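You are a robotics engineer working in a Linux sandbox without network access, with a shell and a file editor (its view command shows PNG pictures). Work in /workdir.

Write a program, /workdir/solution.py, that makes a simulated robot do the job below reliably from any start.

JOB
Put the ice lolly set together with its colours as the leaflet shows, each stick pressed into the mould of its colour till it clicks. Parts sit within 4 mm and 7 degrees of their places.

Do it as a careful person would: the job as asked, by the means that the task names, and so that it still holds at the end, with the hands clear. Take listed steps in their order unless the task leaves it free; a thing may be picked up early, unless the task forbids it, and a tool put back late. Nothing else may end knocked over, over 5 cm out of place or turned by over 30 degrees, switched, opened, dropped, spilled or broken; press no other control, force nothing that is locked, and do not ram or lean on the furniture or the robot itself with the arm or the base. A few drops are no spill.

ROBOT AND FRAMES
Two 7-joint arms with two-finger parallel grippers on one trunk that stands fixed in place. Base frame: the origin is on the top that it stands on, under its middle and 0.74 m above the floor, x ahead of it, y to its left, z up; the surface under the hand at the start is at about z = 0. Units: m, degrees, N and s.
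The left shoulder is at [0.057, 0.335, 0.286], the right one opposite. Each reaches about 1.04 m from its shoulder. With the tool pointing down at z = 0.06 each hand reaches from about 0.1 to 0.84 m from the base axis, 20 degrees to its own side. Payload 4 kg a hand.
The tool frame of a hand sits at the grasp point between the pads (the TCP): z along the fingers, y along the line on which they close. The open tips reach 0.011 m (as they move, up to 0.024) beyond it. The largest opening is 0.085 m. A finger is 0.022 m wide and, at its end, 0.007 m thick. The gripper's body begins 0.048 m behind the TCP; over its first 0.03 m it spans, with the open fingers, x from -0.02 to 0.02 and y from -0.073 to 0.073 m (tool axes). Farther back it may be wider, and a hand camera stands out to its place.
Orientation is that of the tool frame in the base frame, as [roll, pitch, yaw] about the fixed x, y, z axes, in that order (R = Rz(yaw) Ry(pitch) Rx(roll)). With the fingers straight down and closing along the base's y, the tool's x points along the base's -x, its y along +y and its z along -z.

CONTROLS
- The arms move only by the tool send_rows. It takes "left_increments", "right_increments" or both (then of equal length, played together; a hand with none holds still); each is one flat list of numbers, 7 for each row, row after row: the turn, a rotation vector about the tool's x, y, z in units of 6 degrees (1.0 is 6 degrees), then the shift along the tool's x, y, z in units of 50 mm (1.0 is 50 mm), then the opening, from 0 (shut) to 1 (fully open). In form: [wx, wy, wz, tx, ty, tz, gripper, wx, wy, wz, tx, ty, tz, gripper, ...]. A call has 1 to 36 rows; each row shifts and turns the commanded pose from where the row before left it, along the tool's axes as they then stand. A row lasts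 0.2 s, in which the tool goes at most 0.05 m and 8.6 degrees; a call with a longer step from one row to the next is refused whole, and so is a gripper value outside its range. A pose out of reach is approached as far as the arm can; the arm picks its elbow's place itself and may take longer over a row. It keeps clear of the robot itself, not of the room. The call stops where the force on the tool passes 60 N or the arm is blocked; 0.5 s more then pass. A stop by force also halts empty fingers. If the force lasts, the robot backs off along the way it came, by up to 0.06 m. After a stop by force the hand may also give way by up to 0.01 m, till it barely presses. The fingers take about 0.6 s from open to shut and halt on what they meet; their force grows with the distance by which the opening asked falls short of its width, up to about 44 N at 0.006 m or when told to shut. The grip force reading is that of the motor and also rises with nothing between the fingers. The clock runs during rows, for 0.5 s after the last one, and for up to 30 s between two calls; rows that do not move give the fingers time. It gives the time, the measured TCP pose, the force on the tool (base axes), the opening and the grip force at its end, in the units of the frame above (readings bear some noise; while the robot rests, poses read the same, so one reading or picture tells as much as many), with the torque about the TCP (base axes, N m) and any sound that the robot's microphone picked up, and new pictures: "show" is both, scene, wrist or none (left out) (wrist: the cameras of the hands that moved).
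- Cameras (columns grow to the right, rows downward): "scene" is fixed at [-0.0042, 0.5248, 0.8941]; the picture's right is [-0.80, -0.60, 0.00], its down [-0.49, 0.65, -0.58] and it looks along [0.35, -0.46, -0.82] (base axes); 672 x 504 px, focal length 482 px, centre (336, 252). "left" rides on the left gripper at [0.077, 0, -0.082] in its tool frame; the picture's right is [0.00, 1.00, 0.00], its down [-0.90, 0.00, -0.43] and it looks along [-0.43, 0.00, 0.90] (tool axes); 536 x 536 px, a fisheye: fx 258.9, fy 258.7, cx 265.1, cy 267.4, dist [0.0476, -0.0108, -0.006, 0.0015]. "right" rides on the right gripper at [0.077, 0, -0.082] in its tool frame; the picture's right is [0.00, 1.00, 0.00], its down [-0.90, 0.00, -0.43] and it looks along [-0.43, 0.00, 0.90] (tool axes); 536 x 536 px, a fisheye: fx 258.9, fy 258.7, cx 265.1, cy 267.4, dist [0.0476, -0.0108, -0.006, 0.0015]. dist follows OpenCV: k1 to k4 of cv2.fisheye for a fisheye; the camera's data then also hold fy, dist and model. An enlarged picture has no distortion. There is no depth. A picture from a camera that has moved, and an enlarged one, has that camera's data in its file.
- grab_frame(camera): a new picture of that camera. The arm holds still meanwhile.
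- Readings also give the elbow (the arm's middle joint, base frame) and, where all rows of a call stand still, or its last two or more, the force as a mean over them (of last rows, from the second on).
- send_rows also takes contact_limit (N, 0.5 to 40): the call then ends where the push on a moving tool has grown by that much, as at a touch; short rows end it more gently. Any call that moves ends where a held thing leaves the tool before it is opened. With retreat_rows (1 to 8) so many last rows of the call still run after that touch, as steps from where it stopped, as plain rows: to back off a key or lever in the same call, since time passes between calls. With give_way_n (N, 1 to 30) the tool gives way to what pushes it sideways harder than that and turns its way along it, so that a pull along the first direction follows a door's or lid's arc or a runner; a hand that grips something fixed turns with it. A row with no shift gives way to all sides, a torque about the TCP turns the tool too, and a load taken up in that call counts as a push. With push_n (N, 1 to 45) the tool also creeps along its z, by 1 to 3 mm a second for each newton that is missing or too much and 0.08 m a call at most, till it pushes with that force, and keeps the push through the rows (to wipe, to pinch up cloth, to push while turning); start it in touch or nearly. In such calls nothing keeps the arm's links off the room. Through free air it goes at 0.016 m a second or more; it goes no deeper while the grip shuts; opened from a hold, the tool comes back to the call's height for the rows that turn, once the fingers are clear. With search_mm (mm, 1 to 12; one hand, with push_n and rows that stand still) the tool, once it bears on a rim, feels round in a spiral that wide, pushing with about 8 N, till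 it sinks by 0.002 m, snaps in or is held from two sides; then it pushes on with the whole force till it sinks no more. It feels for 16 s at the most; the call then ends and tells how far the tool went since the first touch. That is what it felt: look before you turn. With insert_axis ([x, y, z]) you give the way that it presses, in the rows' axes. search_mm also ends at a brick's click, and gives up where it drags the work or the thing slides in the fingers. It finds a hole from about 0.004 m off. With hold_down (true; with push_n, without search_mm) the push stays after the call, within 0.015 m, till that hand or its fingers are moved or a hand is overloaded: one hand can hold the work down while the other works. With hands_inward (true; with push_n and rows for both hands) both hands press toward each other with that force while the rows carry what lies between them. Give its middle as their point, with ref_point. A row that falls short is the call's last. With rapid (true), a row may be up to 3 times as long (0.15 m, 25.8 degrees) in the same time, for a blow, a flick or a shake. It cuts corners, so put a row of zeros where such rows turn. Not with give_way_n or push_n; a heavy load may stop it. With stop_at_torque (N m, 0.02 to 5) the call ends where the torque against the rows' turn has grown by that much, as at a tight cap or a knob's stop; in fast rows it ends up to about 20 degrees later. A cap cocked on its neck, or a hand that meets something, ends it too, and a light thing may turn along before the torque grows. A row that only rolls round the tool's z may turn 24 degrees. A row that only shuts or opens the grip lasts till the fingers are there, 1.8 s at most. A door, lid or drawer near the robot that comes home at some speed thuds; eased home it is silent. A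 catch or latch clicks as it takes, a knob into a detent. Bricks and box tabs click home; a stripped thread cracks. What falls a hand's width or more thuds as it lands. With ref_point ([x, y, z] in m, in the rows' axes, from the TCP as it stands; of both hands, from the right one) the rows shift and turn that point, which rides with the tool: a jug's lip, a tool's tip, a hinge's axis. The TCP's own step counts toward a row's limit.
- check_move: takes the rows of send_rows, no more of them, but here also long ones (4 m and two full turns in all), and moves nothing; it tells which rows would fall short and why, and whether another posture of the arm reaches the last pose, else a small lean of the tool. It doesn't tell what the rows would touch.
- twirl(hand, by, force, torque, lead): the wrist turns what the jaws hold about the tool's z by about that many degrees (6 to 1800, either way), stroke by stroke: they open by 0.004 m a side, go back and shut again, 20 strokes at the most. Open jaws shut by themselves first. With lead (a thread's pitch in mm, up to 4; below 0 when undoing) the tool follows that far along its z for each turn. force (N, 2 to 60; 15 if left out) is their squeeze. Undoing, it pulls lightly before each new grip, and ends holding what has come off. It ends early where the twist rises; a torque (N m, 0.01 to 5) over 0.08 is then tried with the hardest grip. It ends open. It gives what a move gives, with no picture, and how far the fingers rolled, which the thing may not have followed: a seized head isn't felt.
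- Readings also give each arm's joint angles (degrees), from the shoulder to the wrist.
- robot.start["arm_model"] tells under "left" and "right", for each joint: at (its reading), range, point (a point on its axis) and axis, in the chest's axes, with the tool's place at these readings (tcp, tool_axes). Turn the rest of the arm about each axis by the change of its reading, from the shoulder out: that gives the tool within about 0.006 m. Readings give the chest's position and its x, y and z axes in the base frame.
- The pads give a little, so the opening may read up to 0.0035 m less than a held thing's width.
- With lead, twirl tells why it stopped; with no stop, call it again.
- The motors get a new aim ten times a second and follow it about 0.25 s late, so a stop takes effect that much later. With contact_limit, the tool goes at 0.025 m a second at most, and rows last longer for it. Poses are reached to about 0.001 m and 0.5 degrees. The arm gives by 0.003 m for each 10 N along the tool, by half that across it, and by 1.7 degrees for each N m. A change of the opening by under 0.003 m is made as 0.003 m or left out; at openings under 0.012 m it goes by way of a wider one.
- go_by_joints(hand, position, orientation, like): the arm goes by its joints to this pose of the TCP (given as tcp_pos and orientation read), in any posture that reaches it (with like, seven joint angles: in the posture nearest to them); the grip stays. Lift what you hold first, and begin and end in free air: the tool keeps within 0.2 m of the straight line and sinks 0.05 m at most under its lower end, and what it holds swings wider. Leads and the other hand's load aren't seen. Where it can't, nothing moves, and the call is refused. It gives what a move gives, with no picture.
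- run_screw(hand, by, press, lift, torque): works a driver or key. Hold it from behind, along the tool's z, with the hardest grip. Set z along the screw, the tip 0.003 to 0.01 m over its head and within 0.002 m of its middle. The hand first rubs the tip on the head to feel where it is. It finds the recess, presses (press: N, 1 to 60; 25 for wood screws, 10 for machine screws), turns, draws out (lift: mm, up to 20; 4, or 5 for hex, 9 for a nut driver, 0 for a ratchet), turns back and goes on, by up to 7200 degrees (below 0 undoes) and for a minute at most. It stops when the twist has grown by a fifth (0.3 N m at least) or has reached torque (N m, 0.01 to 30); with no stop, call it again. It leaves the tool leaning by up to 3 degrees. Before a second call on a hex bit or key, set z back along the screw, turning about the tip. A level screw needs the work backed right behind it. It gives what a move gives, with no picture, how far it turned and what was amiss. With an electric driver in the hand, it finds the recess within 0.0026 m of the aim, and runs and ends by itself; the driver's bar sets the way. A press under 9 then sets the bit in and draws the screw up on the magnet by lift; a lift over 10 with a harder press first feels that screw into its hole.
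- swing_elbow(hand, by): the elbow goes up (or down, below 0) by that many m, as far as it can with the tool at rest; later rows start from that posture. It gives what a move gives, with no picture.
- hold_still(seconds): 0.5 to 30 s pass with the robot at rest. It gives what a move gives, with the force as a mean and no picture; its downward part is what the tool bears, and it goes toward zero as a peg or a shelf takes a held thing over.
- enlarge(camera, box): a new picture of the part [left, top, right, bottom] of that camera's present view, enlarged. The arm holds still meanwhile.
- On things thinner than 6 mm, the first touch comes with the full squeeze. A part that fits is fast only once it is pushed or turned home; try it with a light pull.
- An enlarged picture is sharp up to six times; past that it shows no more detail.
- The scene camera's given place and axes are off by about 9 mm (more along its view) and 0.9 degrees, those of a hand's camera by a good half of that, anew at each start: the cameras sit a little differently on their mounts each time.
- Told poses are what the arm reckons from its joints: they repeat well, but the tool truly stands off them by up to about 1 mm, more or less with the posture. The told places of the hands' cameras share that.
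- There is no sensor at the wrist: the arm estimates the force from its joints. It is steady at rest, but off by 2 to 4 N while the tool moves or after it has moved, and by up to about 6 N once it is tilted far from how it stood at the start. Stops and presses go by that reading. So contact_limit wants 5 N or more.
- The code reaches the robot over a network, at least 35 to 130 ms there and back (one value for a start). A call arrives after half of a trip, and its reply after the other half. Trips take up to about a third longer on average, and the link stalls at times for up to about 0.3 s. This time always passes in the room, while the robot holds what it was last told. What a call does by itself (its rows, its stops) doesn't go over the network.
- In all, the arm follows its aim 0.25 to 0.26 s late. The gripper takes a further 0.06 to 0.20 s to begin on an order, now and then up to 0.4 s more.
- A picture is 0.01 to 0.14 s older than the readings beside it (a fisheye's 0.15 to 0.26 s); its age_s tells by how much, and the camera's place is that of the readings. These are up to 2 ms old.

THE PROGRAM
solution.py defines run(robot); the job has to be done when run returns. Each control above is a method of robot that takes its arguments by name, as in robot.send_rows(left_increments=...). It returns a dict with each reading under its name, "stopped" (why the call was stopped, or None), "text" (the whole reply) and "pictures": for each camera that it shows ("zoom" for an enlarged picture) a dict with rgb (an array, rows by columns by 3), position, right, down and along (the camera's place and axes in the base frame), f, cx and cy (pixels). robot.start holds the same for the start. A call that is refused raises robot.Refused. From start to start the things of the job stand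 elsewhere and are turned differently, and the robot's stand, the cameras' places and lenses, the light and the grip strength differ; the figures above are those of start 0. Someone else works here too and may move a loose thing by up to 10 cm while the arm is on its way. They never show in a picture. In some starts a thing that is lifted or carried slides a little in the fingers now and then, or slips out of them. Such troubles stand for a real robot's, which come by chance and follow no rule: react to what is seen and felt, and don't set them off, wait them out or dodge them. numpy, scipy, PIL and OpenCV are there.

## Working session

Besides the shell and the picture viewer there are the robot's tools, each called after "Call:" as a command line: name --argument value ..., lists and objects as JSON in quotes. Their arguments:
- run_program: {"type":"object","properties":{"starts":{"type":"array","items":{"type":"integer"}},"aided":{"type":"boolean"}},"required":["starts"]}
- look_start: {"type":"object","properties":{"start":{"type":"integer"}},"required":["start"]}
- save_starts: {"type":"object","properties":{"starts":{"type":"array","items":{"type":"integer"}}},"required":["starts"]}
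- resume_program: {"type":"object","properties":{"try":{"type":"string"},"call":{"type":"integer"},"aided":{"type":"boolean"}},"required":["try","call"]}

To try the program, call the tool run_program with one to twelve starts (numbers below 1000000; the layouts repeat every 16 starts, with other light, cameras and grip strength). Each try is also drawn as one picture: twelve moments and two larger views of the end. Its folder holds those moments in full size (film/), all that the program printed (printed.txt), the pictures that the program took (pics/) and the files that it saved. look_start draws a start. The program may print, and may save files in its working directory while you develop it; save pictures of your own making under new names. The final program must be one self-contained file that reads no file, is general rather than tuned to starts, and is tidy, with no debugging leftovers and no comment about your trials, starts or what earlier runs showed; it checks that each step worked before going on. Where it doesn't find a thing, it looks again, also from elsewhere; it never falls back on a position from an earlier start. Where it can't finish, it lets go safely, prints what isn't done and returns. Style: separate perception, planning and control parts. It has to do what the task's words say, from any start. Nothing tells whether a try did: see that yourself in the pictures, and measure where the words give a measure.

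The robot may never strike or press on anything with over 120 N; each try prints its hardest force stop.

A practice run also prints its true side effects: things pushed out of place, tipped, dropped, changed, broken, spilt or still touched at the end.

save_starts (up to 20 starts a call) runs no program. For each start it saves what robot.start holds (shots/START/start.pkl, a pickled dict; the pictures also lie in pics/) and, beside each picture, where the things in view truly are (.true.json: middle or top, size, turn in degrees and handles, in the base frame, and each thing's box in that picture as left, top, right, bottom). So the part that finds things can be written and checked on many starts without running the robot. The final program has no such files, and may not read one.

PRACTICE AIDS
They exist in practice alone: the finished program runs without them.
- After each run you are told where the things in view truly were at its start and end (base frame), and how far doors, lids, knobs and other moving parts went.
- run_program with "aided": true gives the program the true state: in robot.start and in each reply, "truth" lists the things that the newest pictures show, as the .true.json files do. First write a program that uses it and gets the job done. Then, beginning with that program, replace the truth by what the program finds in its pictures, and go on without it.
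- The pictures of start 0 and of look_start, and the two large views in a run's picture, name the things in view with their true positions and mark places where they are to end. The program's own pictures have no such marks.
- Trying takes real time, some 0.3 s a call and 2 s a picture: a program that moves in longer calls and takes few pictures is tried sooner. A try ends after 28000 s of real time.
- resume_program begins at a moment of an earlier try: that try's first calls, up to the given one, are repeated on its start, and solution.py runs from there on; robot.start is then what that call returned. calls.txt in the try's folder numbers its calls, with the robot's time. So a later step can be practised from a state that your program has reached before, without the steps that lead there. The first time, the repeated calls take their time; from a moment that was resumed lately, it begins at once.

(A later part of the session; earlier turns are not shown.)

```bash
cd /workdir && sed -n 480,960p solution.py
```

```text
        self.enlarged_for = None

    @property
    def pose(self):
        return self.told @ twist(self.mount.shift + self.sway.shift)

    def pixels(self, points):
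        local = apply(inverse(self.pose), points)
        off_axis = np.maximum(length(local[..., :2]), 1e-9)
        angle = np.minimum(np.arctan2(off_axis, local[..., 2]), 1.5)
        if self.distortion is None:
            radius = np.tan(angle)
        else:
            radius = angle * np.polyval([*self.distortion[::-1], 1.0], angle ** 2)
        return local[..., :2] * (radius / off_axis)[..., None] * self.focus + self.centre

    def framing(self, pixels, border=0):
        return ((pixels > border) & (pixels < np.array(self.labels.shape[::-1]) - 1 - border)).all(-1)

    def square_round(self, points):
        """The left, top, right and bottom of a square of the picture that shows the points."""
        pixels, size = self.pixels(points), len(self.labels)
        half = np.clip(np.ptp(pixels, axis=0).max() / 2 + 12, 55, size / 2)
        middle = np.clip((pixels.min(0) + pixels.max(0)) / 2, half, size - half)
        return [int(side) for side in (*middle - half, *middle + half)]

    def labels_at(self, points):
        pixels = self.pixels(points)
        inside = self.framing(pixels)
        columns, rows = np.rint(pixels * inside[:, None]).astype(int).T
        return np.where(inside, self.labels[rows, columns], DARK)

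    def hidden(self, points, others):
        """Which points lie behind or in the other boxes, or behind or close by the robot."""
        boxes = self.blockers + others
        eye = self.pose[:3, 3]
        start = boxes.local(eye)
        ends = boxes.local(points)
        rays = ends - start + 1e-12
        middle, half = -start / rays, boxes.halves / np.abs(rays)
        enter, leave = (middle - half).max(-1), (middle + half).min(-1)
        short = 1 - .006 / length(points - eye)[:, None]
        behind = (enter > 0) & (enter < leave) & (enter < short)
        margins = np.where(np.arange(len(boxes.halves)) < len(self.blockers.halves), .0015, -.0015)
        return (behind | ((np.abs(ends) - boxes.halves).max(-1) < margins)).any(1)


def evidence(views, colour, points):
    """How much the views agree that there is that colour at the points, from -1 to 1."""
    votes, weights = 0.0, 1e-9
    for view in views:
        labels = view.labels_at(points)
        weight = np.where(labels == DARK, .15, 1.0) / length(points - view.pose[:3, 3]) ** 2
        votes, weights = votes + weight * likeness(colour)[labels], weights + weight
    return votes / weights


@functools.cache
def probes(kind, number):
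    """Points in a part and points beside it, relative to its core, for one of its attitudes."""
    if kind is LEAFLET:
        return tuple(points - kind.core for points in LEAFLET_PROBES)
    pose = kind.attitudes[number]
    solid, random = kind.solid.placed(pose), np.random.default_rng(0)
    faces = solid.halves.prod(1) / solid.halves.min(1)
    chosen = random.choice(len(faces), 300, p=faces / faces.sum())
    local = random.uniform(-1, 1, (300, 3)) * np.maximum(solid.halves[chosen] - .002, 0)
    inner = np.einsum('nij,nj->ni', solid.poses[chosen, :3, :3], local) + solid.poses[chosen, :3, 3]
    ways = np.column_stack([unit(random.normal(size=(3000, 2))), np.zeros(3000)])
    outer = np.tile(inner, (10, 1)) + ways * random.uniform(1, 5, (3000, 1)) * kind.cell
    plumb = outer[:, None] * [1, 1, 0] + np.linspace(0, inner[:, 2].max(), 30)[:, None] * UP
    gaps = solid.distances(plumb).min((1, 2))
    outer = outer[(gaps > kind.cell) & (gaps < 3 * kind.cell)]
    core = apply(pose, kind.core)
    return inner[:90] - core, outer[:90] - core


class Volume:
    """Evidence for a colour on a grid of cells, worked out only where it is asked for."""

    def __init__(self, views, colour, cell, centre, radius, taken):
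        self.views, self.colour, self.cell, self.taken = views, colour, cell, taken
        self.half = int(radius / cell) + 2
        self.shape = (2 * self.half + 1, 2 * self.half + 1, int(min(80 * cell, .45) / cell))
        self.strides = np.array([self.shape[1] * self.shape[2], self.shape[2], 1])
        self.corner = np.array([centre[0] - self.half * cell, centre[1] - self.half * cell, -cell])
        self.values = np.full(math.prod(self.shape), np.nan, np.float32)

    def steps(self, offsets):
        return np.rint(offsets / self.cell).astype(int) @ self.strides

    def points(self, cells):
        return self.corner + np.stack(np.unravel_index(cells, self.shape), axis=-1) * self.cell

    def __getitem__(self, cells):
        new = np.unique(cells[np.isnan(self.values[cells])])
        if len(new):
            points = self.points(new)
            values = evidence(self.views, self.colour, points)
            likely = np.flatnonzero(values > 0)
            for chunk in np.array_split(likely, len(likely) // 5000 + 1):
                gaps = self.taken.distances(points[chunk]).min(1, initial=1.0)
                values[chunk[gaps < .8 * self.cell]] = OTHER_THING
            self.values[new] = values
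        return self.values[cells]


def guesses(views, thing, centre, radius, taken, attitudes, levels):
    """Poses within a radius at which the thing's colour fills its shape, best first."""
    kind = thing.kind
    volume = Volume(views, thing.colour, kind.cell, centre, radius + kind.radius + 6 * kind.cell, taken)
    span = np.arange(-radius, radius, kind.cell)
    floor = np.stack(np.meshgrid(span + centre[0], span + centre[1], [0.0]), axis=-1).reshape(-1, 3)
    floor = floor[length(floor[:, :2] - centre[:2]) < radius]
    found = []
    for (number, rest), level in itertools.product(enumerate(attitudes), levels):
        core = apply(rest, kind.core)
        anchors = volume.steps(floor + (core[2] + level) * UP - volume.corner)
        anchors = anchors[volume[anchors] > .15]
        beside = volume[anchors[:, None] + volume.steps(ring(1, 1, .5, 0) * 2 * kind.radius)].mean(1)
        chosen = np.argsort(beside - volume[anchors])[:1500]
        anchors, beside = anchors[chosen], beside[chosen]
        if not len(anchors):
            continue
        period = 180 if kind is not LEAFLET and abs(rest[2, 2]) > .99 else 360
        yaws = np.arange(0, period, min(12.0, math.degrees(1.2 * kind.cell / kind.radius)))
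        inside, around = (volume[anchors[:, None] + np.array(
            [volume.steps(apply(turned('z', yaw), points)) for yaw in yaws])[:, None]].mean(-1)
            for points in probes(kind, number))
        scores, places = inside - .7 * around - .5 * beside, volume.points(anchors)
        for _ in range(3):
            at_yaw, at_place = np.unravel_index(scores.argmax(), scores.shape)
            pose = moved(*places[at_place, :2], level) @ turned('z', yaws[at_yaw]) @ moved(*-core[:2]) @ rest
            found.append((scores[at_yaw, at_place] - .2 * (number > 0 and kind is not STICK), pose))
            scores[np.ix_(np.abs(wrapped((yaws - yaws[at_yaw]) * 360 / period)) < 35 * 360 / period,
                          length(places - places[at_place]) < kind.radius)] = -2
    found.sort(key=lambda guess: -guess[0])
    return [pose for score, pose in found if score > max(.45, found[0][0] - .5)]


def outline(view, kind, pose, spacing):
    """Points along the edges that a part shows in a view, the edges' directions, and which are creases."""
    eye, normal = view.pose[:3, 3], pose[:3, 2]
    facing = inverse(framed(eye, apply(pose, kind.points.mean(0)) - eye, view.pose[:3, 1]))

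    def flat(points):
        local = apply(facing, points)
        return local[:, :2] / np.maximum(local[:, 2:], .01)

    def along(loop):
        edges = np.roll(loop, -1, axis=0) - loop
        shown = np.radians(angle_between(loop - eye, loop + edges - eye)) * view.focus[0]
        marks = np.arange(spacing / 2, shown.sum(), spacing)
        edge = np.searchsorted(np.cumsum(shown), marks)
        share = 1 - (np.cumsum(shown)[edge] - marks) / shown[edge]
        return np.hstack([loop[edge] + share[:, None] * edges[edge], unit(edges[edge])])

    def left_of_eye(found):
        return (np.cross(normal, found[:, 3:]) * unit(eye - found[:, :3])).sum(1)

    hulls = [apply(pose, hull) for hull in kind.hulls]
    loops = [hull[cv2.convexHull(flat(hull).astype(np.float32), returnPoints=False)[:, 0]]
             for hull in hulls]
    samples = []
    for loop in loops:
        found = along(loop)
        for other in (flat(other) for other in loops if other is not loop):
            inward = unit(np.roll(other, -1, axis=0) - other)[:, ::-1] * [-1, 1]
            depth = flat(found[:, :3]) @ inward.T - (other * inward).sum(1)
            found = found[depth.min(1) < -1.0 / view.focus[0]]
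        samples.append(found)
    for rim in (apply(pose, rim) for rim in kind.rims):
        if angle_between(eye - rim.mean(0), normal) < 60:
            found = along(rim)
            found[left_of_eye(found) > 0, :3] -= kind.rim_depth * normal
            samples.append(found)
    borders = sum(map(len, samples))
    for crease in (apply(pose, crease) for crease in kind.creases):
        if view.grain > 1.2 and angle_between(eye - crease.mean(0), normal) < 70:
            found = along(crease)
            found = found[left_of_eye(found) < -.1]
            samples.append(found[~view.hidden(found[:, :3], kind.solid.placed(pose))])
    samples = np.vstack(samples)
    return samples[:, :3], samples[:, 3:], np.arange(len(samples)) >= borders


def edge_offsets(view, colour, pixels, normals, creases, reach):
    """How far along each normal the likeliest edge of a colour lies; NaN where there is none."""
    steps = np.arange(-reach - 2, reach + 2.1, .5)
    grid = (pixels[:, None] + normals[:, None] * steps[:, None]).astype(np.float32)
    shades = cv2.remap(view.image, grid, None, cv2.INTER_CUBIC)
    own = cv2.remap(likeness(colour)[view.labels], grid, None, cv2.INTER_LINEAR)
    slope = length(shades[:, 2:] - shades[:, :-2])
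    before, here, after = slope[:, 2:-4], slope[:, 3:-3], slope[:, 4:-2]
    inside, outside = own[:, :-8], own[:, 8:]
    if colour in COLOURS and view.grain > 1.2:
        # A glossy flank mirrors what is behind it and keeps only a tinge of its own colour.
        _, a, b = chroma(shades * view.gains)
        hue = math.radians(np.mean(HUES[colour][:2]))
        tinge = a * math.cos(hue) + b * math.sin(hue)
        pale = np.hypot(a, b)[:, :-8] < .2
        inside = np.where(pale, np.maximum(inside, np.minimum((tinge[:, :-8] - tinge[:, 8:]) / .04 - 1, .6)), inside)
    merit = np.sqrt(here) * (1.1 + inside)
    merit *= np.where(creases[:, None], 1.1 + outside, 1 + np.clip(inside - outside, 0, 2))
    merit *= (here >= before) & (here >= after) & (here > 3 + 1.5 * minimum_filter1d(slope, 11)[:, 3:-3])
    merit *= np.exp(-.5 * (steps[4:-4] / (.7 * reach)) ** 2)
    best = np.arange(len(pixels)), merit.argmax(1)
    bend = np.minimum(before[best] - 2 * here[best] + after[best], -1e-6)
    offsets = steps[4:-4][best[1]] + .25 * np.clip((before[best] - after[best]) / bend, -2, 2)
    return np.where(merit[best] > 0, offsets, np.nan)


# How far a part may be from where it is expected: along and about the axes of the fit's pivot.
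RESTING = np.array([.03, .03, .0003, *np.radians([.1, .1, 20])])
LOOSE = np.array([.03, .03, .01, *np.radians([10, 10, 20])])
SEATED = np.array([.002, .002, .001, *np.radians([1, 1, 2])])
PINCHED = np.array([.003, .001, .003, *np.radians([2, 5, 1])])
ASKEW = np.array([.003, .001, .003, *np.radians([10, 5, 2])])
OFFERED = np.array([.003, .003, .003, *np.radians([3, 3, 3])])
# Other starts for a poor match: along and across the thing in units of its radius, and turned.
SHAKES = [(0, 0, 0), *itertools.product((0, -.12, .12, -.24, .24), (0, -.06, .06), (-10, 10))]
# How far the stand may have been nudged along and across itself since it was last seen.
STAND_SHIFTS = [(0, 0), (-.004, 0), (.004, 0), (-.008, 0), (.008, 0), (0, -.003), (0, .003)]
# How a held part may have moved: its swing between the pads, its rocking on them, and its slide.
SMALL_SLIPS = [*itertools.product((0, -7, 7), [0], (0, -.005, .005, .01)), (0, -3, 0), (0, 3, 0)]
LARGE_SLIPS = [*itertools.product((-15, 15, -25, 25, -45, 45, -70, 70), [0], (-.004, .006))]


class Fit:
    """A thing's pose while and after its edges are matched with views.

    The last number of its shift is by how many pixels blur makes the thing look swollen.
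    """

    def __init__(self, thing, pose, views, others, spread=RESTING, pivot=None):
        self.thing, self.others, self.spread = thing, others, np.append(spread, .3)
        self.views = [view for view in views if view.enlarged_for is not thing] or views
        self.pivot = moved(*apply(pose, thing.kind.core)) if pivot is None else pivot
        self.from_pivot = inverse(self.pivot) @ pose
        self.shift = np.zeros(7)
        self.misses, self.leverage = np.zeros(0), np.zeros((0, 7))

    @property
    def pose(self):
        return self.pivot @ twist(self.shift[:6]) @ self.from_pivot

    def match(self, view, reach):
        """The offsets to the view's edges, and how they change with the thing and the camera."""
        points, ways, creases = outline(view, self.thing.kind, self.pose, max(3.0, reach / 2) * view.grain)
        shown = view.framing(view.pixels(points), 6) & ~view.hidden(points, self.others)
        shown &= angle_between(points - view.pose[:3, 3], view.pose[:3, 2]) < 60
        points, ways, creases = points[shown], ways[shown], creases[shown]
        if not len(points):
            return np.zeros(0), np.zeros((0, 7)), np.zeros((0, 6))
        pixels = view.pixels(points)
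        gradients = (view.pixels(points[:, None] + 1e-5 * np.eye(3)) - pixels[:, None]) / 1e-5
        normals = unit(np.einsum('ni,nij->nj', ways, gradients))[:, ::-1] * [1, -1]
        pull = np.einsum('nij,nj->ni', gradients, normals)
        offsets = edge_offsets(view, self.thing.colour, pixels, normals, creases, reach * view.grain)

        def leverage(frame):
            return np.hstack([pull @ frame[:3, :3], np.cross(points - frame[:3, 3], pull) @ frame[:3, :3]])

        by_thing = np.column_stack([leverage(self.pivot @ moved(*self.shift[:3])), ~creases])
        return ((offsets - self.shift[6] * ~creases) / view.grain, by_thing / view.grain,
                -leverage(view.pose) / view.grain)

    @property
    def firmness(self):
        """The share of edges that match, among those that hold the pose in its weakest direction."""
        weights = np.abs(self.leverage[:, :6])
        return ((np.abs(self.misses) < 1.2) @ weights / (weights.sum(0) + 1e-9)).min()

    def body_labels(self):
        """For points throughout the thing and for each view, the label there; 'dark' if hidden."""
        kind = self.thing.kind
        inner = apply(self.pose, np.vstack([probes(kind, 0)[0] @ kind.rests[0][:3, :3] + kind.core, *kind.lips]))
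        return np.concatenate([np.where(view.hidden(inner, self.others), DARK, view.labels_at(inner))
                               for view in self.views])

    @property
    def shown(self):
        return np.mean(self.body_labels != DARK)

    def quality(self):
        """From 0 to 1: the share of edges that match times the share of the body in its colour."""
        labels, colour = self.body_labels[self.body_labels != DARK], self.thing.colour
        commonest = COLOURS[np.bincount(labels, minlength=len(LABELS))[-len(COLOURS):].argmax()]
        if len(labels) < 10 or colour in COLOURS and colour != commonest:
            return 0.0
        alike = likeness(colour)[labels]
        share = min(np.mean(alike > 0), 2 * np.mean(alike > 1.5 * FAINT))
        return np.sum(np.abs(self.misses) < 1.2) / (len(self.misses) + 20) * share

    def merit(self):
        """The quality, less a little where the thing was free to lean."""
        return self.quality - .06 * (self.spread[2] > SEATED[2])


def adjust(fits, reaches=(10, 6, 4, 3, 2), slacks=()):
    """Moves the fits, and the given slacks of the cameras with them, until the edges match."""
    free = [*fits, *slacks]
    spread = np.concatenate([item.spread for item in free])
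    for reach in reaches:
        offsets, rows = [], []
        for fit in fits:
            matches = [fit.match(view, reach) for view in fit.views]
            fit.misses, fit.leverage, _ = map(np.concatenate, zip(*matches))
            offsets.append(fit.misses)
            for view, (_, by_thing, by_camera) in zip(fit.views, matches):
                parts = {fit: by_thing, view.mount: by_camera, view.sway: by_camera}
                rows.append(np.hstack([parts.get(item, np.zeros((len(by_thing), len(item.shift)))) for item in free]))
        offsets, rows = np.concatenate(offsets), np.vstack(rows) * spread
        offsets, rows = offsets[~np.isnan(offsets)], rows[~np.isnan(offsets)]
        so_far = np.concatenate([item.shift for item in free]) / spread
        step, noise = np.zeros(len(spread)), max(1.0, reach / 2)
        for scale in (1.5, 1, .7, .5, .5):
            weighted = rows.T / (noise ** 2 + ((offsets - rows @ step) / scale) ** 2)
            step = np.linalg.solve(weighted @ rows + np.eye(len(step)), weighted @ offsets - so_far)
        for item, shift in zip(free, np.split((so_far + step) * spread, np.cumsum([len(item.shift) for item in free]))):
            item.shift = shift


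class Scene:
    """The things on the table, each where it was last seen."""

    FAIR, GOOD, SURE = 0.35, 0.5, 0.65

    def __init__(self):
        self.leaflet = Thing(LEAFLET, 'paper', 'leaflet')
        self.block = Thing(BLOCK, 'wood', 'draining block')
        self.base, self.rack = Thing(BASE, 'white', 'base'), Thing(RACK, 'white', 'rack')
        self.ends = [Thing(END, 'grey', f'{which} end') for which in ('first', 'second')]
        self.moulds = {colour: Thing(MOULD, colour) for colour in COLOURS}
        self.sticks = {colour: Thing(STICK, colour) for colour in COLOURS}
        self.parts = [self.base, self.rack, *self.moulds.values(), *self.sticks.values(), *self.ends]
        self.things = [self.leaflet, self.block, *self.parts]
        self.landmarks = [self.leaflet, self.block, self.rack, self.base]
        self.table = None

    @property
    def anchor(self):
        """The part by which the half-built stand is best seen."""
        return self.rack if self.rack.seated else self.base

    def riders(self, thing, pose):
        """The parts that go along if a thing comes to a pose, each with its own new pose."""
        if not (thing.seated and thing is self.anchor):
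            return {}
        base = nearest_twin(levelled(pose), self.base.pose)
        return {part: base @ part.seat for part in self.parts if part.seated}

    def others(self, thing, small_too=True):
        """The boxes of all things that stay behind if one is moved."""
        riders = self.riders(thing, np.eye(4))
        return boxes_of(other for other in self.things if other is not thing and other not in riders
                        and not other.lost and (small_too or not other.kind.small))

    def note(self, thing, pose):
        """Notes where a thing is, which cannot be lower than on the table; a tilted rack is not seated."""
        pose = moved(z=max(0, -apply(pose, thing.kind.points)[:, 2].min() - .0005)) @ pose
        if thing is self.rack and angle_between(pose[:3, 2], UP) > 8:
            thing.seated = False
        for part, place in (self.riders(thing, pose) or {thing: pose}).items():
            part.pose, part.lost = place, False

    def fitted(self, thing, pose, views, spread=RESTING, reaches=(10, 6, 4, 3, 2), pivot=None):
        carried = [part.kind.boxes.placed(place) for part, place in self.riders(thing, pose).items()
                   if part is not thing]
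        fit = Fit(thing, pose, views, sum(carried, self.others(thing)), spread, pivot)
        adjust([fit], reaches)
        return fit

    def refit(self, thing, views):
        """The best match for a thing close to where it was last seen."""
        rest = thing.pose if thing.seated else thing.kind.at_rest(thing.pose)
        fits = [self.fitted(thing, rest, views, RESTING, (14, 10, 6, 4, 3, 2))] if rest is not None else []
        if not thing.seated and not any(fit.quality > .75 for fit in fits):
            fits.append(self.fitted(thing, thing.pose, views, LOOSE / 3, (14, 10, 6, 4, 3, 2)))
        best = max(fits, key=Fit.merit)
        return self.either_way_up(best) if thing.kind is END else best

    def either_way_up(self, fit):
        """An end looks much the same on its pegs; takes the way up that matches and stands on the table."""
        def merit(other):
            lowest = END.solid.lowest(other.pose[None])[0]
            return other.quality - 25 * max(min(lowest, .008), -3 * (lowest + .002), 0) + .05 * (other is fit)

        upturned = fit.pose @ moved(z=END_HEIGHT) @ turned('x', 180)
        return max(fit, self.fitted(fit.thing, upturned, fit.views, SEATED, (3, 2)), key=merit)

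    def support(self, fit):
        """How well the coloured parts match if the stand is where a fit of its anchor has it."""
        fits = [self.fitted(part, place, fit.views, SEATED, (3, 2))
                for part, place in self.riders(fit.thing, fit.pose).items() if part.colour in COLOURS]
        return sum(other.quality * len(other.misses) for other in fits) / sum((len(other.misses) for other in fits), 1)

    def follow_stand(self, views):
        """Notes where the stand is, if the views show it plainly near its last place; says whether they do."""
        anchor = self.anchor
        fit = self.refit(anchor, views)
        if fit.quality < .8:
            # The edges of rack and base run side by side, and a wide search may take one for the other.
            near = [self.fitted(anchor, anchor.pose @ moved(*offset), views, RESTING, (4, 3, 2, 2))
                    for offset in STAND_SHIFTS]
            fit = max([fit, *near], key=lambda fit: fit.quality + self.support(fit))
        plain = fit.quality > self.GOOD and fit.firmness > self.FAIR
        if plain:
            self.note(anchor, fit.pose)
        return plain

    def mouth(self, colour, views, least):
        """The x and y of a seated mould's opening, if the views show it well enough; else None."""
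        fit = self.fitted(self.moulds[colour], self.moulds[colour].pose, views, SEATED)
        return tuple(apply(fit.pose, MOULD_HEIGHT * UP)[:2]) if fit.quality > least else None

    def held_fit(self, thing, tool, views, spread):
        """The best match for a part between the fingers, where it may have swung, rocked or slid."""
        unchanged = best = self.fitted(thing, thing.pose, views, spread, (5, 4, 3, 2, 2), tool)
        for changes in (SMALL_SLIPS, LARGE_SLIPS):
            poses = [tool @ turned('y', swing) @ turned('x', rock) @ moved(z=slide) @ inverse(tool) @ thing.pose
                     for swing, rock, slide in changes]
            fits = [self.fitted(thing, pose, views, spread, (14, 10, 7, 5, 4, 3, 2), tool) for pose in poses]
            best = max([best, *fits], key=lambda fit: fit.quality + fit.firmness + .1 * (fit is unchanged))
            if best.quality > self.GOOD and best.firmness > self.GOOD:
                break
        return best

    def plausible(self, fit):
        """Whether a fitted thing is in a seat, or over the table and not sunk into it or anything as large."""
        kind, poses, core = fit.thing.kind, fit.pose[None], apply(fit.pose, fit.thing.kind.core)
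        if any(length(apply(seat, kind.core) - core) < .003 for seat in self.empty_seats(kind)):
            return True
        if self.table and length((self.table.points - core)[:, :2]).min() > .1:
            return False
        gap = kind.solid.clearance(poses, self.others(fit.thing, kind.small))[0]
        return min(kind.solid.lowest(poses)[0], gap) > -1.7 * kind.cell

    def empty_seats(self, kind):
        """The poses in which a part of a kind could have fallen into a place on the stand."""
        return [self.base.pose @ part.seat for part in self.parts
                if part.kind is kind and self.base.seated and not part.seated]

    def best_fit(self, thing, views, centre=TABLE_MIDDLE, radius=TABLE_RADIUS, anywhere=False):
        """The best match for a thing within a radius, lying flat or else leaning; or None."""
        kind = thing.kind
        fallen = anywhere and kind.pinches
        levels = ((thing.seat[2, 3],) if thing.seated else ANY_LEVELS if fallen
                  else (0.0, IN_BLOCK_LEVEL) if kind is STICK else (0.0,))
        reaches = (6, 4, 3, 2) if kind.small else (20, 14, 10, 6, 4, 3)
        poses = guesses(views, thing, centre, radius, STAND + self.others(thing, kind.small),
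                        kind.attitudes if fallen else kind.rests, levels)
        fits = []
        for pose in poses[:8 + 12 * anywhere] + self.empty_seats(kind):
            fits.append(self.fitted(thing, pose, views, RESTING, (10, *reaches)))
            if (kind.small or fallen) and .2 < fits[-1].quality < .8:
                fits.append(self.fitted(thing, fits[-1].pose, views, LOOSE, (10, 8, *reaches)))
            fits = list(filter(self.plausible, fits))
            if any(fit.quality > .8 for fit in fits):
                break
        best = max(fits, key=Fit.merit, default=None)
        if best and kind.small and best.quality < self.SURE:
            fit = self.fitted(thing, best.pose @ kind.flip, views, LOOSE, (10, 8, *reaches))
            best = max(filter(self.plausible, (best, fit)), key=Fit.merit)
        for along, across, turn in SHAKES if best and not kind.small else ():
            if best.quality < self.SURE:
                pose = best.pose @ moved(along * kind.radius, across * kind.radius) @ turned('z', turn)
                fit = self.fitted(thing, pose, views, RESTING, (30, 20, *reaches))
                best = max(filter(self.plausible, (best, fit)), key=Fit.merit)
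        return best

    def find(self, thing, views, least, **where):
        """Searches for a thing and notes where it is; says whether it was found."""
        fit = self.best_fit(thing, views, **where)
        if fit and fit.quality > least:
            self.note(thing, fit.pose)
        return bool(fit and fit.quality > least)

    def absent(self, things, view):
```

```bash
cd /workdir && sed -n 960,1420p solution.py
```

```text
    def absent(self, things, view):
        """Those of the things that the view should show plainly, but doesn't."""
        near = [thing for thing in things if thing.pose is not None and length(thing.core - view.pose[:3, 3]) < .35]
        fits = [self.fitted(thing, thing.pose, [view], RESTING, (8, 5, 3, 2)) for thing in near]
        return [fit.thing for fit in fits if len(fit.misses) > 40 and fit.shown > .5 and fit.quality < .25]

    def calibrate(self, views):
        """Works out how the cameras sit on the hands, from the large things seen from all sides."""
        fits = [Fit(thing, levelled(thing.pose), views, self.others(thing))
                for thing in self.landmarks if thing.pose is not None]
        adjust(fits[-3:], (14, 10, 6, 4, 3, 2), [*{view.mount for view in views}, *(view.sway for view in views)])
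        for fit in fits[:-3]:
            adjust([fit])
        for fit in fits:
            fit.thing.pose, fit.thing.lost = (fit.pose, False) if fit.quality > self.SURE else (None, True)

    def find_landmarks(self, views):
        """Finds the large things, each of which helps to set the cameras right for the next."""
        for thing in self.landmarks * 3:
            if thing.lost and self.find(thing, views, .25):
                self.calibrate(views)

    def colour_order(self, views):
        """The colours of the six places as the leaflet shows them; None if they are not clear."""
        patches = apply(self.leaflet.pose, KEY_PATCHES[:, None] + np.outer([-.007, 0, .007], X_AXIS)).reshape(-1, 3)
        views = [view for view in views if not view.hidden(patches, self.others(self.leaflet)).any()
                 and (view.pose[:3, 3] - patches[0]) @ (self.leaflet.pose @ LEAFLET_LEAN)[:3, 1] < -.1]
        if not views:
            return None
        votes = np.array([evidence(views, colour, patches).reshape(6, -1).mean(1) for colour in COLOURS])
        order = [COLOURS[best] for best in votes.argmax(0)]
        return order if len(set(order)) == len(COLOURS) and votes.max(0).min() > .3 else None

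    def assign_seats(self, order):
        """Gives each part its seat, with the leaflet's back row away from the reader; returns them in order."""
        if not -135 < wrapped(heading(self.base.pose) - heading(self.leaflet.pose)) < 45:
            self.base.pose = self.base.pose @ HALF_TURN
        self.base.seated = True
        self.ends.sort(key=lambda end: apply(inverse(self.base.pose), end.core)[0])
        for end, x in zip(self.ends, (-END_X, END_X)):
            end.seat = moved(x, 0, FLOOR_Z)
        self.rack.seat = moved(z=RACK_Z)
        for colour, (y, x) in zip(order, itertools.product((MOULD_Y, -MOULD_Y), (-MOULD_X, 0, MOULD_X))):
            self.moulds[colour].seat = moved(x, y, FLOOR_Z)
            self.sticks[colour].seat = moved(x, y, FLOOR_Z + MOULD_HEIGHT)
        middles_first = [order[place] for place in (1, 0, 2, 4, 3, 5)]
        return [*self.ends, self.rack, *map(self.moulds.get, middles_first), *map(self.sticks.get, middles_first)]

    def lying_on_stand(self):
        """The loose parts that lie where the stand is to rise."""
        room = box((-.131, .131), (-.064, .064), (0, .15))
        return [part for part in self.parts if not part.seated and not part.lost
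                and room.clearance(self.base.pose[None], part.boxes())[0] < -.003]

    def in_seat(self, part, views):
        """Whether the views show a part in its seat; None if they don't show enough of that place."""
        seat = self.base.pose @ part.seat
        tight, loose = (self.fitted(part, seat, views, spread) for spread in (SEATED, LOOSE / 3))
        sunk = loose.shift[2] < -.003
        fit = tight if sunk else max(tight, loose, key=Fit.merit)
        offset = apply(fit.pose, part.kind.core) - apply(seat, part.kind.core)
        if fit.quality > self.GOOD:
            return bool(length(offset[:2]) < (.0045 if part.kind is END else .007)
                        and -.008 < offset[2] < .004 and difference(fit.pose, seat)[1] < 7)
        return False if len(fit.misses) > 40 and fit.shown > .5 and fit.quality < .25 else None

    def seat(self, part):
        part.pose, part.seated, part.lost = self.base.pose @ part.seat, True, False
        part.has_been_seated = True

    def check_seats(self, parts, views):
        """Counts those of the seated parts as lost that the views show to be out of their seats."""
        for part in parts:
            if part.seated and self.in_seat(part, views) is False:
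                part.seated, part.lost = False, True

    def check_stand(self, views):
        """Checks the seats from the top down; a part in its seat vouches for what is under it."""
        self.check_seats(self.sticks.values(), views)
        self.check_seats([self.moulds[colour] for colour in COLOURS if not self.sticks[colour].seated], views)
        self.check_seats([] if self.rack.seated else self.ends, views)


Table = namedtuple('Table', 'points bare')


def table_grid(views, known=Boxes()):
    """Points on the table top, and which of them are bare but for the known things."""
    span = np.arange(-TABLE_RADIUS, TABLE_RADIUS, .02)
    points = TABLE_MIDDLE + np.stack(np.meshgrid(span, span, [0.0]), axis=-1).reshape(-1, 3)
    bare = evidence(views, 'table', points)
    inside = Delaunay(points[bare > .6, :2]).find_simplex(points[:, :2]) >= 0
    shaded = np.mean([view.hidden(points, known) for view in views], axis=0) - np.mean(
        [view.hidden(points, Boxes()) for view in views], axis=0)
    bare = (bare + 2 * shaded > .3) | (known.distances(points).min(1, initial=1.0) < .015)
    bare &= binary_erosion(inside.reshape(len(span), -1), iterations=3).ravel()
    return Table(points[inside], bare[inside])


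def exposure(views, points, boxes):
    """How well each point has been seen: more for nearer and more frontal views."""
    total = np.zeros(len(points))
    for view in views:
        rays = points - view.pose[:3, 3]
        shown = (angle_between(rays, view.pose[:3, 2]) < 55) & ~view.hidden(points, boxes)
        total += shown * (.3 / length(rays)) ** 3
    return total


# ======================================================================================
# Planning
# ======================================================================================


def spins(axis, radians):
    """Rotation matrices about one axis, for an array of angles."""
    i, j = {'y': (2, 0), 'z': (0, 1)}[axis]
    result = np.zeros(np.shape(radians) + (3, 3)) + np.eye(3)
    result[..., i, i] = result[..., j, j] = np.cos(radians)
    result[..., j, i] = np.sin(radians)
    result[..., i, j] = -np.sin(radians)
    return result


def ball_angles(rot, kept_small):
    """The z-y-z angles of rotations; of the two answers, that with one outer angle under 90."""
    angles = np.degrees(np.stack([np.arctan2(rot[..., 1, 2], rot[..., 0, 2]),
                                  np.arccos(np.clip(rot[..., 2, 2], -1, 1)),
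                                  np.arctan2(rot[..., 2, 1], -rot[..., 2, 0])], axis=-1))
    other = wrapped(angles * [1, -1, 1] + [180, 0, 180])
    return np.where(np.abs(angles[..., kept_small, None]) > 90, other, angles)


class Linkage:
    """An arm as a ball shoulder, a hinged elbow and a ball wrist."""

    UPPER_ARM, FOREARM, HAND = 0.4208, 0.3143, 0.3095
    SENSES = {'left': (-1, 1, 1, 1, 1, 1, 1), 'right': (1, 1, -1, 1, -1, 1, -1)}
    SWIVELS = np.array([0.0, -20, 20, -40, 40, -60, 60])

    def __init__(self, start, hand):
        model = start['arm_model'][hand]
        self.shoulder = np.add(start['chest position'], model['point'][0][:2] + model['point'][1][2:])
        self.limits = np.array(model['range'])
        self.senses = np.array(self.SENSES[hand])

    def forward(self, joints):
        """The elbows, wrists and tool poses of postures."""
        frames, rot = [], np.eye(3)
        for axis, angle in zip('zyzyzyz', np.radians(joints * self.senses).T):
            rot = rot @ spins(axis, angle)
            frames.append(rot)
        elbows = self.shoulder + self.UPPER_ARM * frames[2][..., 2]
        wrists = elbows + self.FOREARM * frames[4][..., 2]
        tools = np.tile(np.eye(4), (len(joints), 1, 1))
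        tools[:, :3, :3] = rot @ HALF_TURN[:3, :3]
        tools[:, :3, 3] = wrists + self.HAND * rot[..., 2]
        return elbows, wrists, tools

    def postures(self, tools):
        """For each tool pose and swivel of the elbow: the joint angles, and their strain."""
        way = (tools[:, :3, 3] - self.HAND * tools[:, :3, 2] - self.shoulder)[:, None]
        span, along = length(way), unit(way)
        cos = (self.UPPER_ARM ** 2 + span ** 2 - self.FOREARM ** 2) / (2 * self.UPPER_ARM * span)
        lift = np.arccos(np.clip(cos, -1, 0.9999))[..., None]
        side = unit(np.cross(UP, along))
        swivel = np.radians(self.SWIVELS)[:, None]
        outward = np.cross(along, side) * np.cos(swivel) + side * np.sin(swivel)
        upper = along * np.cos(lift) + outward * np.sin(lift)
        fore = unit(way - self.UPPER_ARM * upper)
        hinge = unit(np.cross(outward, along))
        at_shoulder = np.stack([np.cross(hinge, upper), hinge, upper], axis=-1)
        from_forearm = np.stack([np.cross(hinge, fore), hinge, fore], axis=-2)
        at_wrist = from_forearm @ (tools[:, None] @ HALF_TURN)[..., :3, :3]
        joints = self.senses * np.concatenate(
            [ball_angles(at_shoulder, 2), angle_between(upper, fore)[..., None],
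             ball_angles(at_wrist, 0)], axis=-1)
        room = np.minimum(joints - self.limits[:, 0], self.limits[:, 1] - joints)
        room -= [10, 5, 10, 0, 10, 3, 10]
        room[..., 3] = np.minimum(room[..., 3], joints[..., 3] - 20)
        strain = (self.SWIVELS / 50) ** 2 + np.exp(-np.maximum(room, 0) / 10).sum(-1) * 2
        return joints, np.where(room.min(-1) > 2, strain, np.inf)


# A tool pose with the posture that reaches it.
Stop = namedtuple('Stop', 'pose joints')
# A way to hold a part: the tool's pose in the part's frame, the part's width between the pads,
# the opening with which the fingers come, and how much less it is liked.
Grip = namedtuple('Grip', 'pose width opening penalty')
# A hand at a part: `pose` is the part's, `stop` is where the hand waits before it goes in.
Visit = namedtuple('Visit', 'cost hand grip pose stop')
# A hand-over: the giver's stop, and the taker's visit to the part that is held there.
Handover = namedtuple('Handover', 'cost stop taking')
# How a part gets to a goal: `picking` and `handover` are None where they are not needed.
Transfer = namedtuple('Transfer', 'cost picking handover placing')
# How shut fingers move a part: from a stop down to a tool pose on it or, if shoving, behind it; then by a way.
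Drag = namedtuple('Drag', 'cost hand stop touch way shoving')

OTHER = {'left': 'right', 'right': 'left'}
SIDE = {'left': 1, 'right': -1}
BACK_OFF, PICK_LIFT, PLACE_LIFT, DRAG_LENGTH = 0.07, 0.08, 0.12, 0.06
RELEASE_SLACK, HANDOVER_SLACK = 0.008, 0.016
LINK_RADIUS = 0.052
# By how many degrees each joint strays from its straight way in the search for a way round.
STRAYING = (25, 20, 10, 20, 20, 20, 20)
SHARED_REACH = np.array([.38, 0, 0])


def pointing_down(position, yaw, lean=0.0):
    return moved(*position) @ turned('z', yaw) @ turned('y', -lean) @ POINTING_DOWN


def sweeping(width, opening):
    """The room that the hand takes while its fingers move between a width and an opening."""
    return gripper(opening).placed(moved(z=finger_reach(width) - finger_reach(opening)))


def backing_off(grip):
    """The tool's poses in the part's frame as it leaves a grip."""
    return np.array([grip.pose @ moved(z=-back) for back in (0, BACK_OFF / 2, BACK_OFF)])


@functools.cache
def grips_of(kind):
    """All the ways to hold a part that leave the hand clear of it."""
    grips = []
    for pinch in kind.pinches:
        across = Z_AXIS if pinch.axis[2] == 0 else X_AXIS
        centred = framed(pinch.point, across, pinch.axis)
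        for depth, slack, skew in itertools.product(pinch.depths, (.022, .011), pinch.skews):
            poses = np.array([centred @ turned('y', angle) @ turned('z', flip) @ turned('x', skew)
                              @ moved(z=depth - finger_reach(pinch.width))
                              for angle in range(0, 360, 15) for flip in (0, 180)])
            clear = gripper(pinch.width + .005 + abs(skew) * .0004).clearance(poses, kind.solid) > .001
            penalty = pinch.penalty + (slack < .02) + (depth < pinch.depths[0]) + abs(skew) / 4
            grips += [Grip(pose, pinch.width, pinch.width + slack, penalty) for pose in poses[clear]]
    return grips


class Planner:
    """Chooses hands, grips, viewpoints and paths among the things as they were last seen."""

    def __init__(self, start, arms, things):
        self.arms, self.things = arms, things
        self.linkages = {hand: Linkage(start, hand) for hand in arms}
        self.parking = {hand: Stop(arm.pose, arm.joints) for hand, arm in arms.items()}
        self.chance = np.random.default_rng(0)

    def arm_boxes(self, hand, stop=None):
        """An arm at a stop, or as it stands."""
        arm, linkage = self.arms[hand], self.linkages[hand]
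        tool, joints = stop or (arm.pose, arm.joints)
        elbow = linkage.forward(joints[None])[0][0]
        chain = [linkage.shoulder, elbow, *apply(tool, np.outer([-linkage.HAND, -.21], UP))]
        boxes = gripper(WIDEST if stop else arm.width).placed(tool)
        for first, last in zip(chain, chain[1:]):
            boxes += Boxes(framed((first + last) / 2, last - first, np.array([.1, 1, .01])),
                           [.047, .047, length(last - first) / 2 + .04])
        return boxes

    def obstacles(self, but=None):
        return STAND + boxes_of(thing for thing in self.things if thing is not but)

    def with_other_parked(self, hand, but=None):
        return self.obstacles(but) + self.arm_boxes(OTHER[hand], self.parking[OTHER[hand]])

    def arm_gaps(self, hand, joints, obstacles):
        """The gap between the obstacles and the arm's links, for each posture."""
        linkage = self.linkages[hand]
        elbows, wrists, tools = linkage.forward(joints)
        flange = tools[:, :3, 3] - .2 * tools[:, :3, 2]
        points = ([linkage.shoulder + share * (elbows - linkage.shoulder) for share in (.45, .65, .85)]
                  + [elbows + share * (wrists - elbows) for share in (0, .25, .5, .75, 1)]
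                  + [(wrists + flange) / 2, flange])
        points = np.stack(points, axis=1)
        return np.minimum(obstacles.distances(points).min((1, 2)), points[..., 2].min(1)) - LINK_RADIUS

    def rate(self, hand, strokes, body, obstacles, margin):
        """For strokes of tool poses: their cost, infinite where barred, and their first postures."""
        count, steps = strokes.shape[:2]
        joints, strain = self.linkages[hand].postures(strokes.reshape(-1, 4, 4))
        joints, strain = joints.reshape(count, steps, -1, 7), strain.reshape(count, steps, -1).max(1)
        strain[np.abs(joints - joints[:, :1])[..., [3, 4, 5, 6]].max((1, 3)) > 50] = np.inf
        strain += np.abs(joints[:, 0] - self.arms[hand].joints).max(-1) / 500
        hand_gaps = np.zeros(count)
        reached = np.flatnonzero(np.isfinite(strain.min(1)))
        tools = strokes[reached].reshape(-1, 4, 4)
        hand_gaps[reached] = np.minimum(body.clearance(tools, obstacles),
                                        2 * body.lowest(tools)).reshape(-1, steps).min(1)
        strain[hand_gaps < margin] = np.inf
        costs, firsts = np.full(count, np.inf), np.zeros((count, 7))
        for swivel in np.argsort(strain, axis=1).T:
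            open_ = np.flatnonzero(np.isinf(costs) & np.isfinite(strain[np.arange(count), swivel]))
            if not len(open_):
                break
            postures = joints[open_, :, swivel[open_]]
            gaps = self.arm_gaps(hand, postures.reshape(-1, 7), obstacles).reshape(-1, steps).min(1)
            crowding = 3 * np.exp(-hand_gaps[open_] / .005) + 2 * np.exp(-np.maximum(gaps, 0) / .02)
            costs[open_] = np.where(gaps > .012, strain[open_, swivel[open_]] + crowding, np.inf)
            firsts[open_] = postures[:, 0]
        return costs, firsts

    def best_stop(self, hand, poses, extra=0.0, obstacles=None):
        """The best of several free-standing tool poses, or None."""
        poses = np.array(poses)
        costs, joints = self.rate(hand, poses[:, None], self.arms[hand].body(),
                                  obstacles or self.with_other_parked(hand), margin=.015)
        best = (costs + extra).argmin()
        return Stop(poses[best], joints[best]) if np.isfinite(costs[best]) else None

    def choose_parking(self, spread):
        """Folds each arm high up before its shoulder, turned outward by as much as there is room."""
        for hand, linkage in self.linkages.items():
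            turns = SIDE[hand] * np.linspace(spread, 0, 4)
            poses = [moved(*linkage.shoulder[:2]) @ turned('z', turn) @ pointing_down((.3, 0, .4), 180)
                     for turn in turns]
            self.parking[hand] = (self.best_stop(hand, poses, np.arange(4) * .3, self.obstacles())
                                  or self.parking[hand])

    def viewpoint(self, hand, point, height, shunned=()):
        """A stop from which the hand's camera sees a point from about a height, away from some places."""
        poses, extra = [], []
        toward = unit((self.linkages[hand].shoulder - point) * [1, 1, 0])
        for yaw, rise, nearer, aside, lean in itertools.product(
                range(0, 360, 45), (0, .07, .14), (-.08, 0, .08, .16, .24), (-.08, 0, .08), (0, .5)):
            eye = point * [1, 1, 0] + (height + rise) * UP + nearer * toward + aside * np.cross(UP, toward)
            pose = twist([*eye, *lean * np.cross(UP, toward)]) @ pointing_down((0, 0, 0), yaw) @ moved(*-CAMERA_PLACE)
            askance = angle_between(point - eye, pose[:3, :3] @ [-.2, 0, 1])
            if askance < 35 and all(length((eye - place)[:2]) > .09 for place in shunned):
                poses.append(pose)
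                extra.append(12 * length(eye - point) + askance / 40 + lean)
        return self.best_stop(hand, poses, np.array(extra)) if poses else None

    def raised(self, hand, stop):
        """Stops above another, in much the same posture."""
        linkage = self.linkages[hand]
        toward = unit((linkage.shoulder - stop.pose[:3, 3]) * [1, 1, 0])
        poses = np.array([moved(*(rise * UP + nearer * toward)) @ stop.pose for rise, nearer
                          in itertools.product((0, .06, .12, .2, .28), (0, .09, -.09)) if rise or nearer])
        joints, strain = linkage.postures(poses)
        change = np.abs(joints - stop.joints).max(-1)
        costs = np.where(change < 100, strain + change / 30, np.inf)
        return [Stop(pose, postures[cost.argmin()])
                for pose, postures, cost in zip(poses, joints, costs) if np.isfinite(cost.min())]

    def route(self, hand, goal):
        """Stops that lead the arm by its joints to a goal, over or round whatever is in the way.

        The quickest chain of stops is taken, and its legs are made dearer if they prove too tight.
        """
        arm, linkage = self.arms[hand], self.linkages[hand]
        body, ends = arm.body(), (Stop(arm.pose, arm.joints), goal)
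        obstacles = self.obstacles(arm.load) + self.arm_boxes(OTHER[hand])

        def gaps(joints, tools):
            return np.minimum.reduce([body.clearance(tools, obstacles), body.lowest(tools),
                                      self.arm_gaps(hand, joints, obstacles)])

        end_gaps = [gaps(end.joints[None], end.pose[None])[0] for end in ends]

        def shortfall(first, last):
            shares = np.linspace(0, 1, 4 + int(np.abs(last.joints - first.joints).max() / 3))[:, None]
            joints = first.joints + shares * (last.joints - first.joints)
            tools = linkage.forward(joints)[2]
            tools[:, :3, 3] += (1 - shares) * (first.pose[:3, 3] - tools[0, :3, 3])
            wanted = np.min([gap - .003 + .15 * length(tools[:, :3, 3] - end.pose[:3, 3])
                             for gap, end in zip(end_gaps, ends)], axis=0, initial=.025)
            return (wanted - gaps(joints, tools)).max(initial=0)

        strays = np.clip(np.linspace(arm.joints, goal.joints, 120) + self.chance.normal(0, STRAYING, (120, 7)),
                         *(linkage.limits + [15, -15]).T)
        tools = linkage.forward(strays)[2]
        clear = (gaps(strays, tools) > .028) & (body.lowest(tools) > .1)
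        stops = [*ends, *self.raised(hand, ends[0]), *self.raised(hand, goal)]
        tolls = np.repeat([8, 30], [len(stops), clear.sum()])
        stops += map(Stop, tools[clear], strays[clear])
        postures = np.array([stop.joints for stop in stops])
        costs = np.abs(postures[:, None] - postures).max(-1) + tolls[:, None] + tolls
        shortfalls = {}
        while len(shortfalls) < 400:
            before, legs, here = dijkstra(costs, indices=1, return_predecessors=True)[1], [], 0
            while here != 1:
                legs.append((here, before[here]))
                here = before[here]
            leg = next((leg for leg in (legs[-1], *legs) if leg not in shortfalls), None)
            if leg is None:
                if max(map(shortfalls.get, legs)) > .012:
                    break
                return [stop for first, last in legs for stop in self.straightened(hand, stops[first], stops[last])]
            shortfalls[leg] = shortfall(stops[leg[0]], stops[leg[1]])
            if shortfalls[leg] > 0:
                costs[[number for number in leg if number > 1]] += 8
                costs[leg[::-1]] += 100 + 1e5 * shortfalls[leg]
        raise Barred(f'there is no clear way for the {hand} arm')

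    def straightened(self, hand, first, last):
        """The end of a leg, after as many stops along it as keep each piece fairly straight."""
        joints = np.linspace(first.joints, last.joints, 9)
        tools = self.linkages[hand].forward(joints)[2]
        places = tools[:, :3, 3]
        if (length(places - np.linspace(places[0], places[-1], 9)).max() < .15
                and places[:, 2].min() > places[[0, -1], 2].min() - .035):
            return [last]
        middle = Stop(tools[4], joints[4])
        return self.straightened(hand, first, middle) + self.straightened(hand, middle, last)

    def way_out(self, part):
        """How a part has to be drawn aside, lest it catch under the leaflet or the rack when it is lifted."""
        overhead = boxes_of(thing for thing in self.things
                            if thing.kind in (LEAFLET, RACK) and thing.top > part.top + .005)
        rises = np.arange(.01, .2, .02)

        def gap(shifts):
            poses = np.array([moved(*shift) for shift in shifts]) @ part.pose
            return part.kind.solid.clearance(poses, overhead, .01).min()

        def merit(way):
            return gap(way + np.outer(rises, UP)) + gap(np.outer((.25, .5, .75), way)) - .05 * length(way)

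        if gap(np.outer(rises, UP)) > .002:
            return np.zeros(3)
        return max((turned('z', yaw)[:3, :3] @ (reach, 0, .008)
                    for reach in (.02, .04, .06, .09) for yaw in range(0, 360, 30)), key=merit)

    def visits(self, hand, thing, pose, grips, placing, margin=.002):
        """For each grip, the visit by which the hand picks the part at a pose or places it there."""
        tools = pose @ np.array([grip.pose for grip in grips])
        lean = angle_between(tools[:, :3, 2], -UP)
        lift, steepest, aside = (PLACE_LIFT, 47, 0) if placing else (PICK_LIFT, 62, self.way_out(thing))
        along = [tools @ moved(z=-back) for back in (BACK_OFF, BACK_OFF / 2, BACK_OFF / 5)]
        above = [moved(*aside + rise * UP) @ tools for rise in (lift, lift / 3)]
        strokes = np.stack((above + along if placing else along + above) + [tools], axis=1)
        obstacles = self.with_other_parked(hand, but=thing)
        sizes = [(grip.width, grip.width + RELEASE_SLACK if placing else grip.opening) for grip in grips]
        visits = [None] * len(grips)
        for size in set(sizes):
            chosen = [n for n, other in enumerate(sizes) if other == size and lean[n] < steepest]
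            if chosen:
                rated = self.rate(hand, strokes[chosen], sweeping(*size), obstacles, margin)
                for n, cost, joints in zip(chosen, *rated):
                    if np.isfinite(cost):
                        cost += (lean[n] / (20 if placing else 30)) ** 2 + grips[n].penalty / 2
                        visits[n] = Visit(cost, hand, grips[n], pose, Stop(strokes[n, 0], joints))
        return visits

    def still_works(self, hand, thing, pose, grip, placing):
        """Whether a planned visit can go ahead, now that the part is better seen."""
        return self.visits(hand, thing, pose, [grip], placing, margin=0.0)[0] is not None

    def stops_beside(self, visit):
        """Stops to either side of a visit's own, as far as there are any."""
        stops = [self.best_stop(visit.hand, [moved(*(aside * visit.pose[:3, 1] + rise * UP)) @ visit.stop.pose
                                             for rise in (0, .04)]) for aside in (-.2, .2)]
        return list(filter(None, stops))

    @staticmethod
    def hands_fit(held, taken, margin):
        """Whether one hand can come to its grip on a part, and the other then leave its own."""
        def clears(moving, opening, still):
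            return sweeping(moving.width, opening).clearance(
                backing_off(moving), gripper(still.width).placed(still.pose)).min() > margin
```

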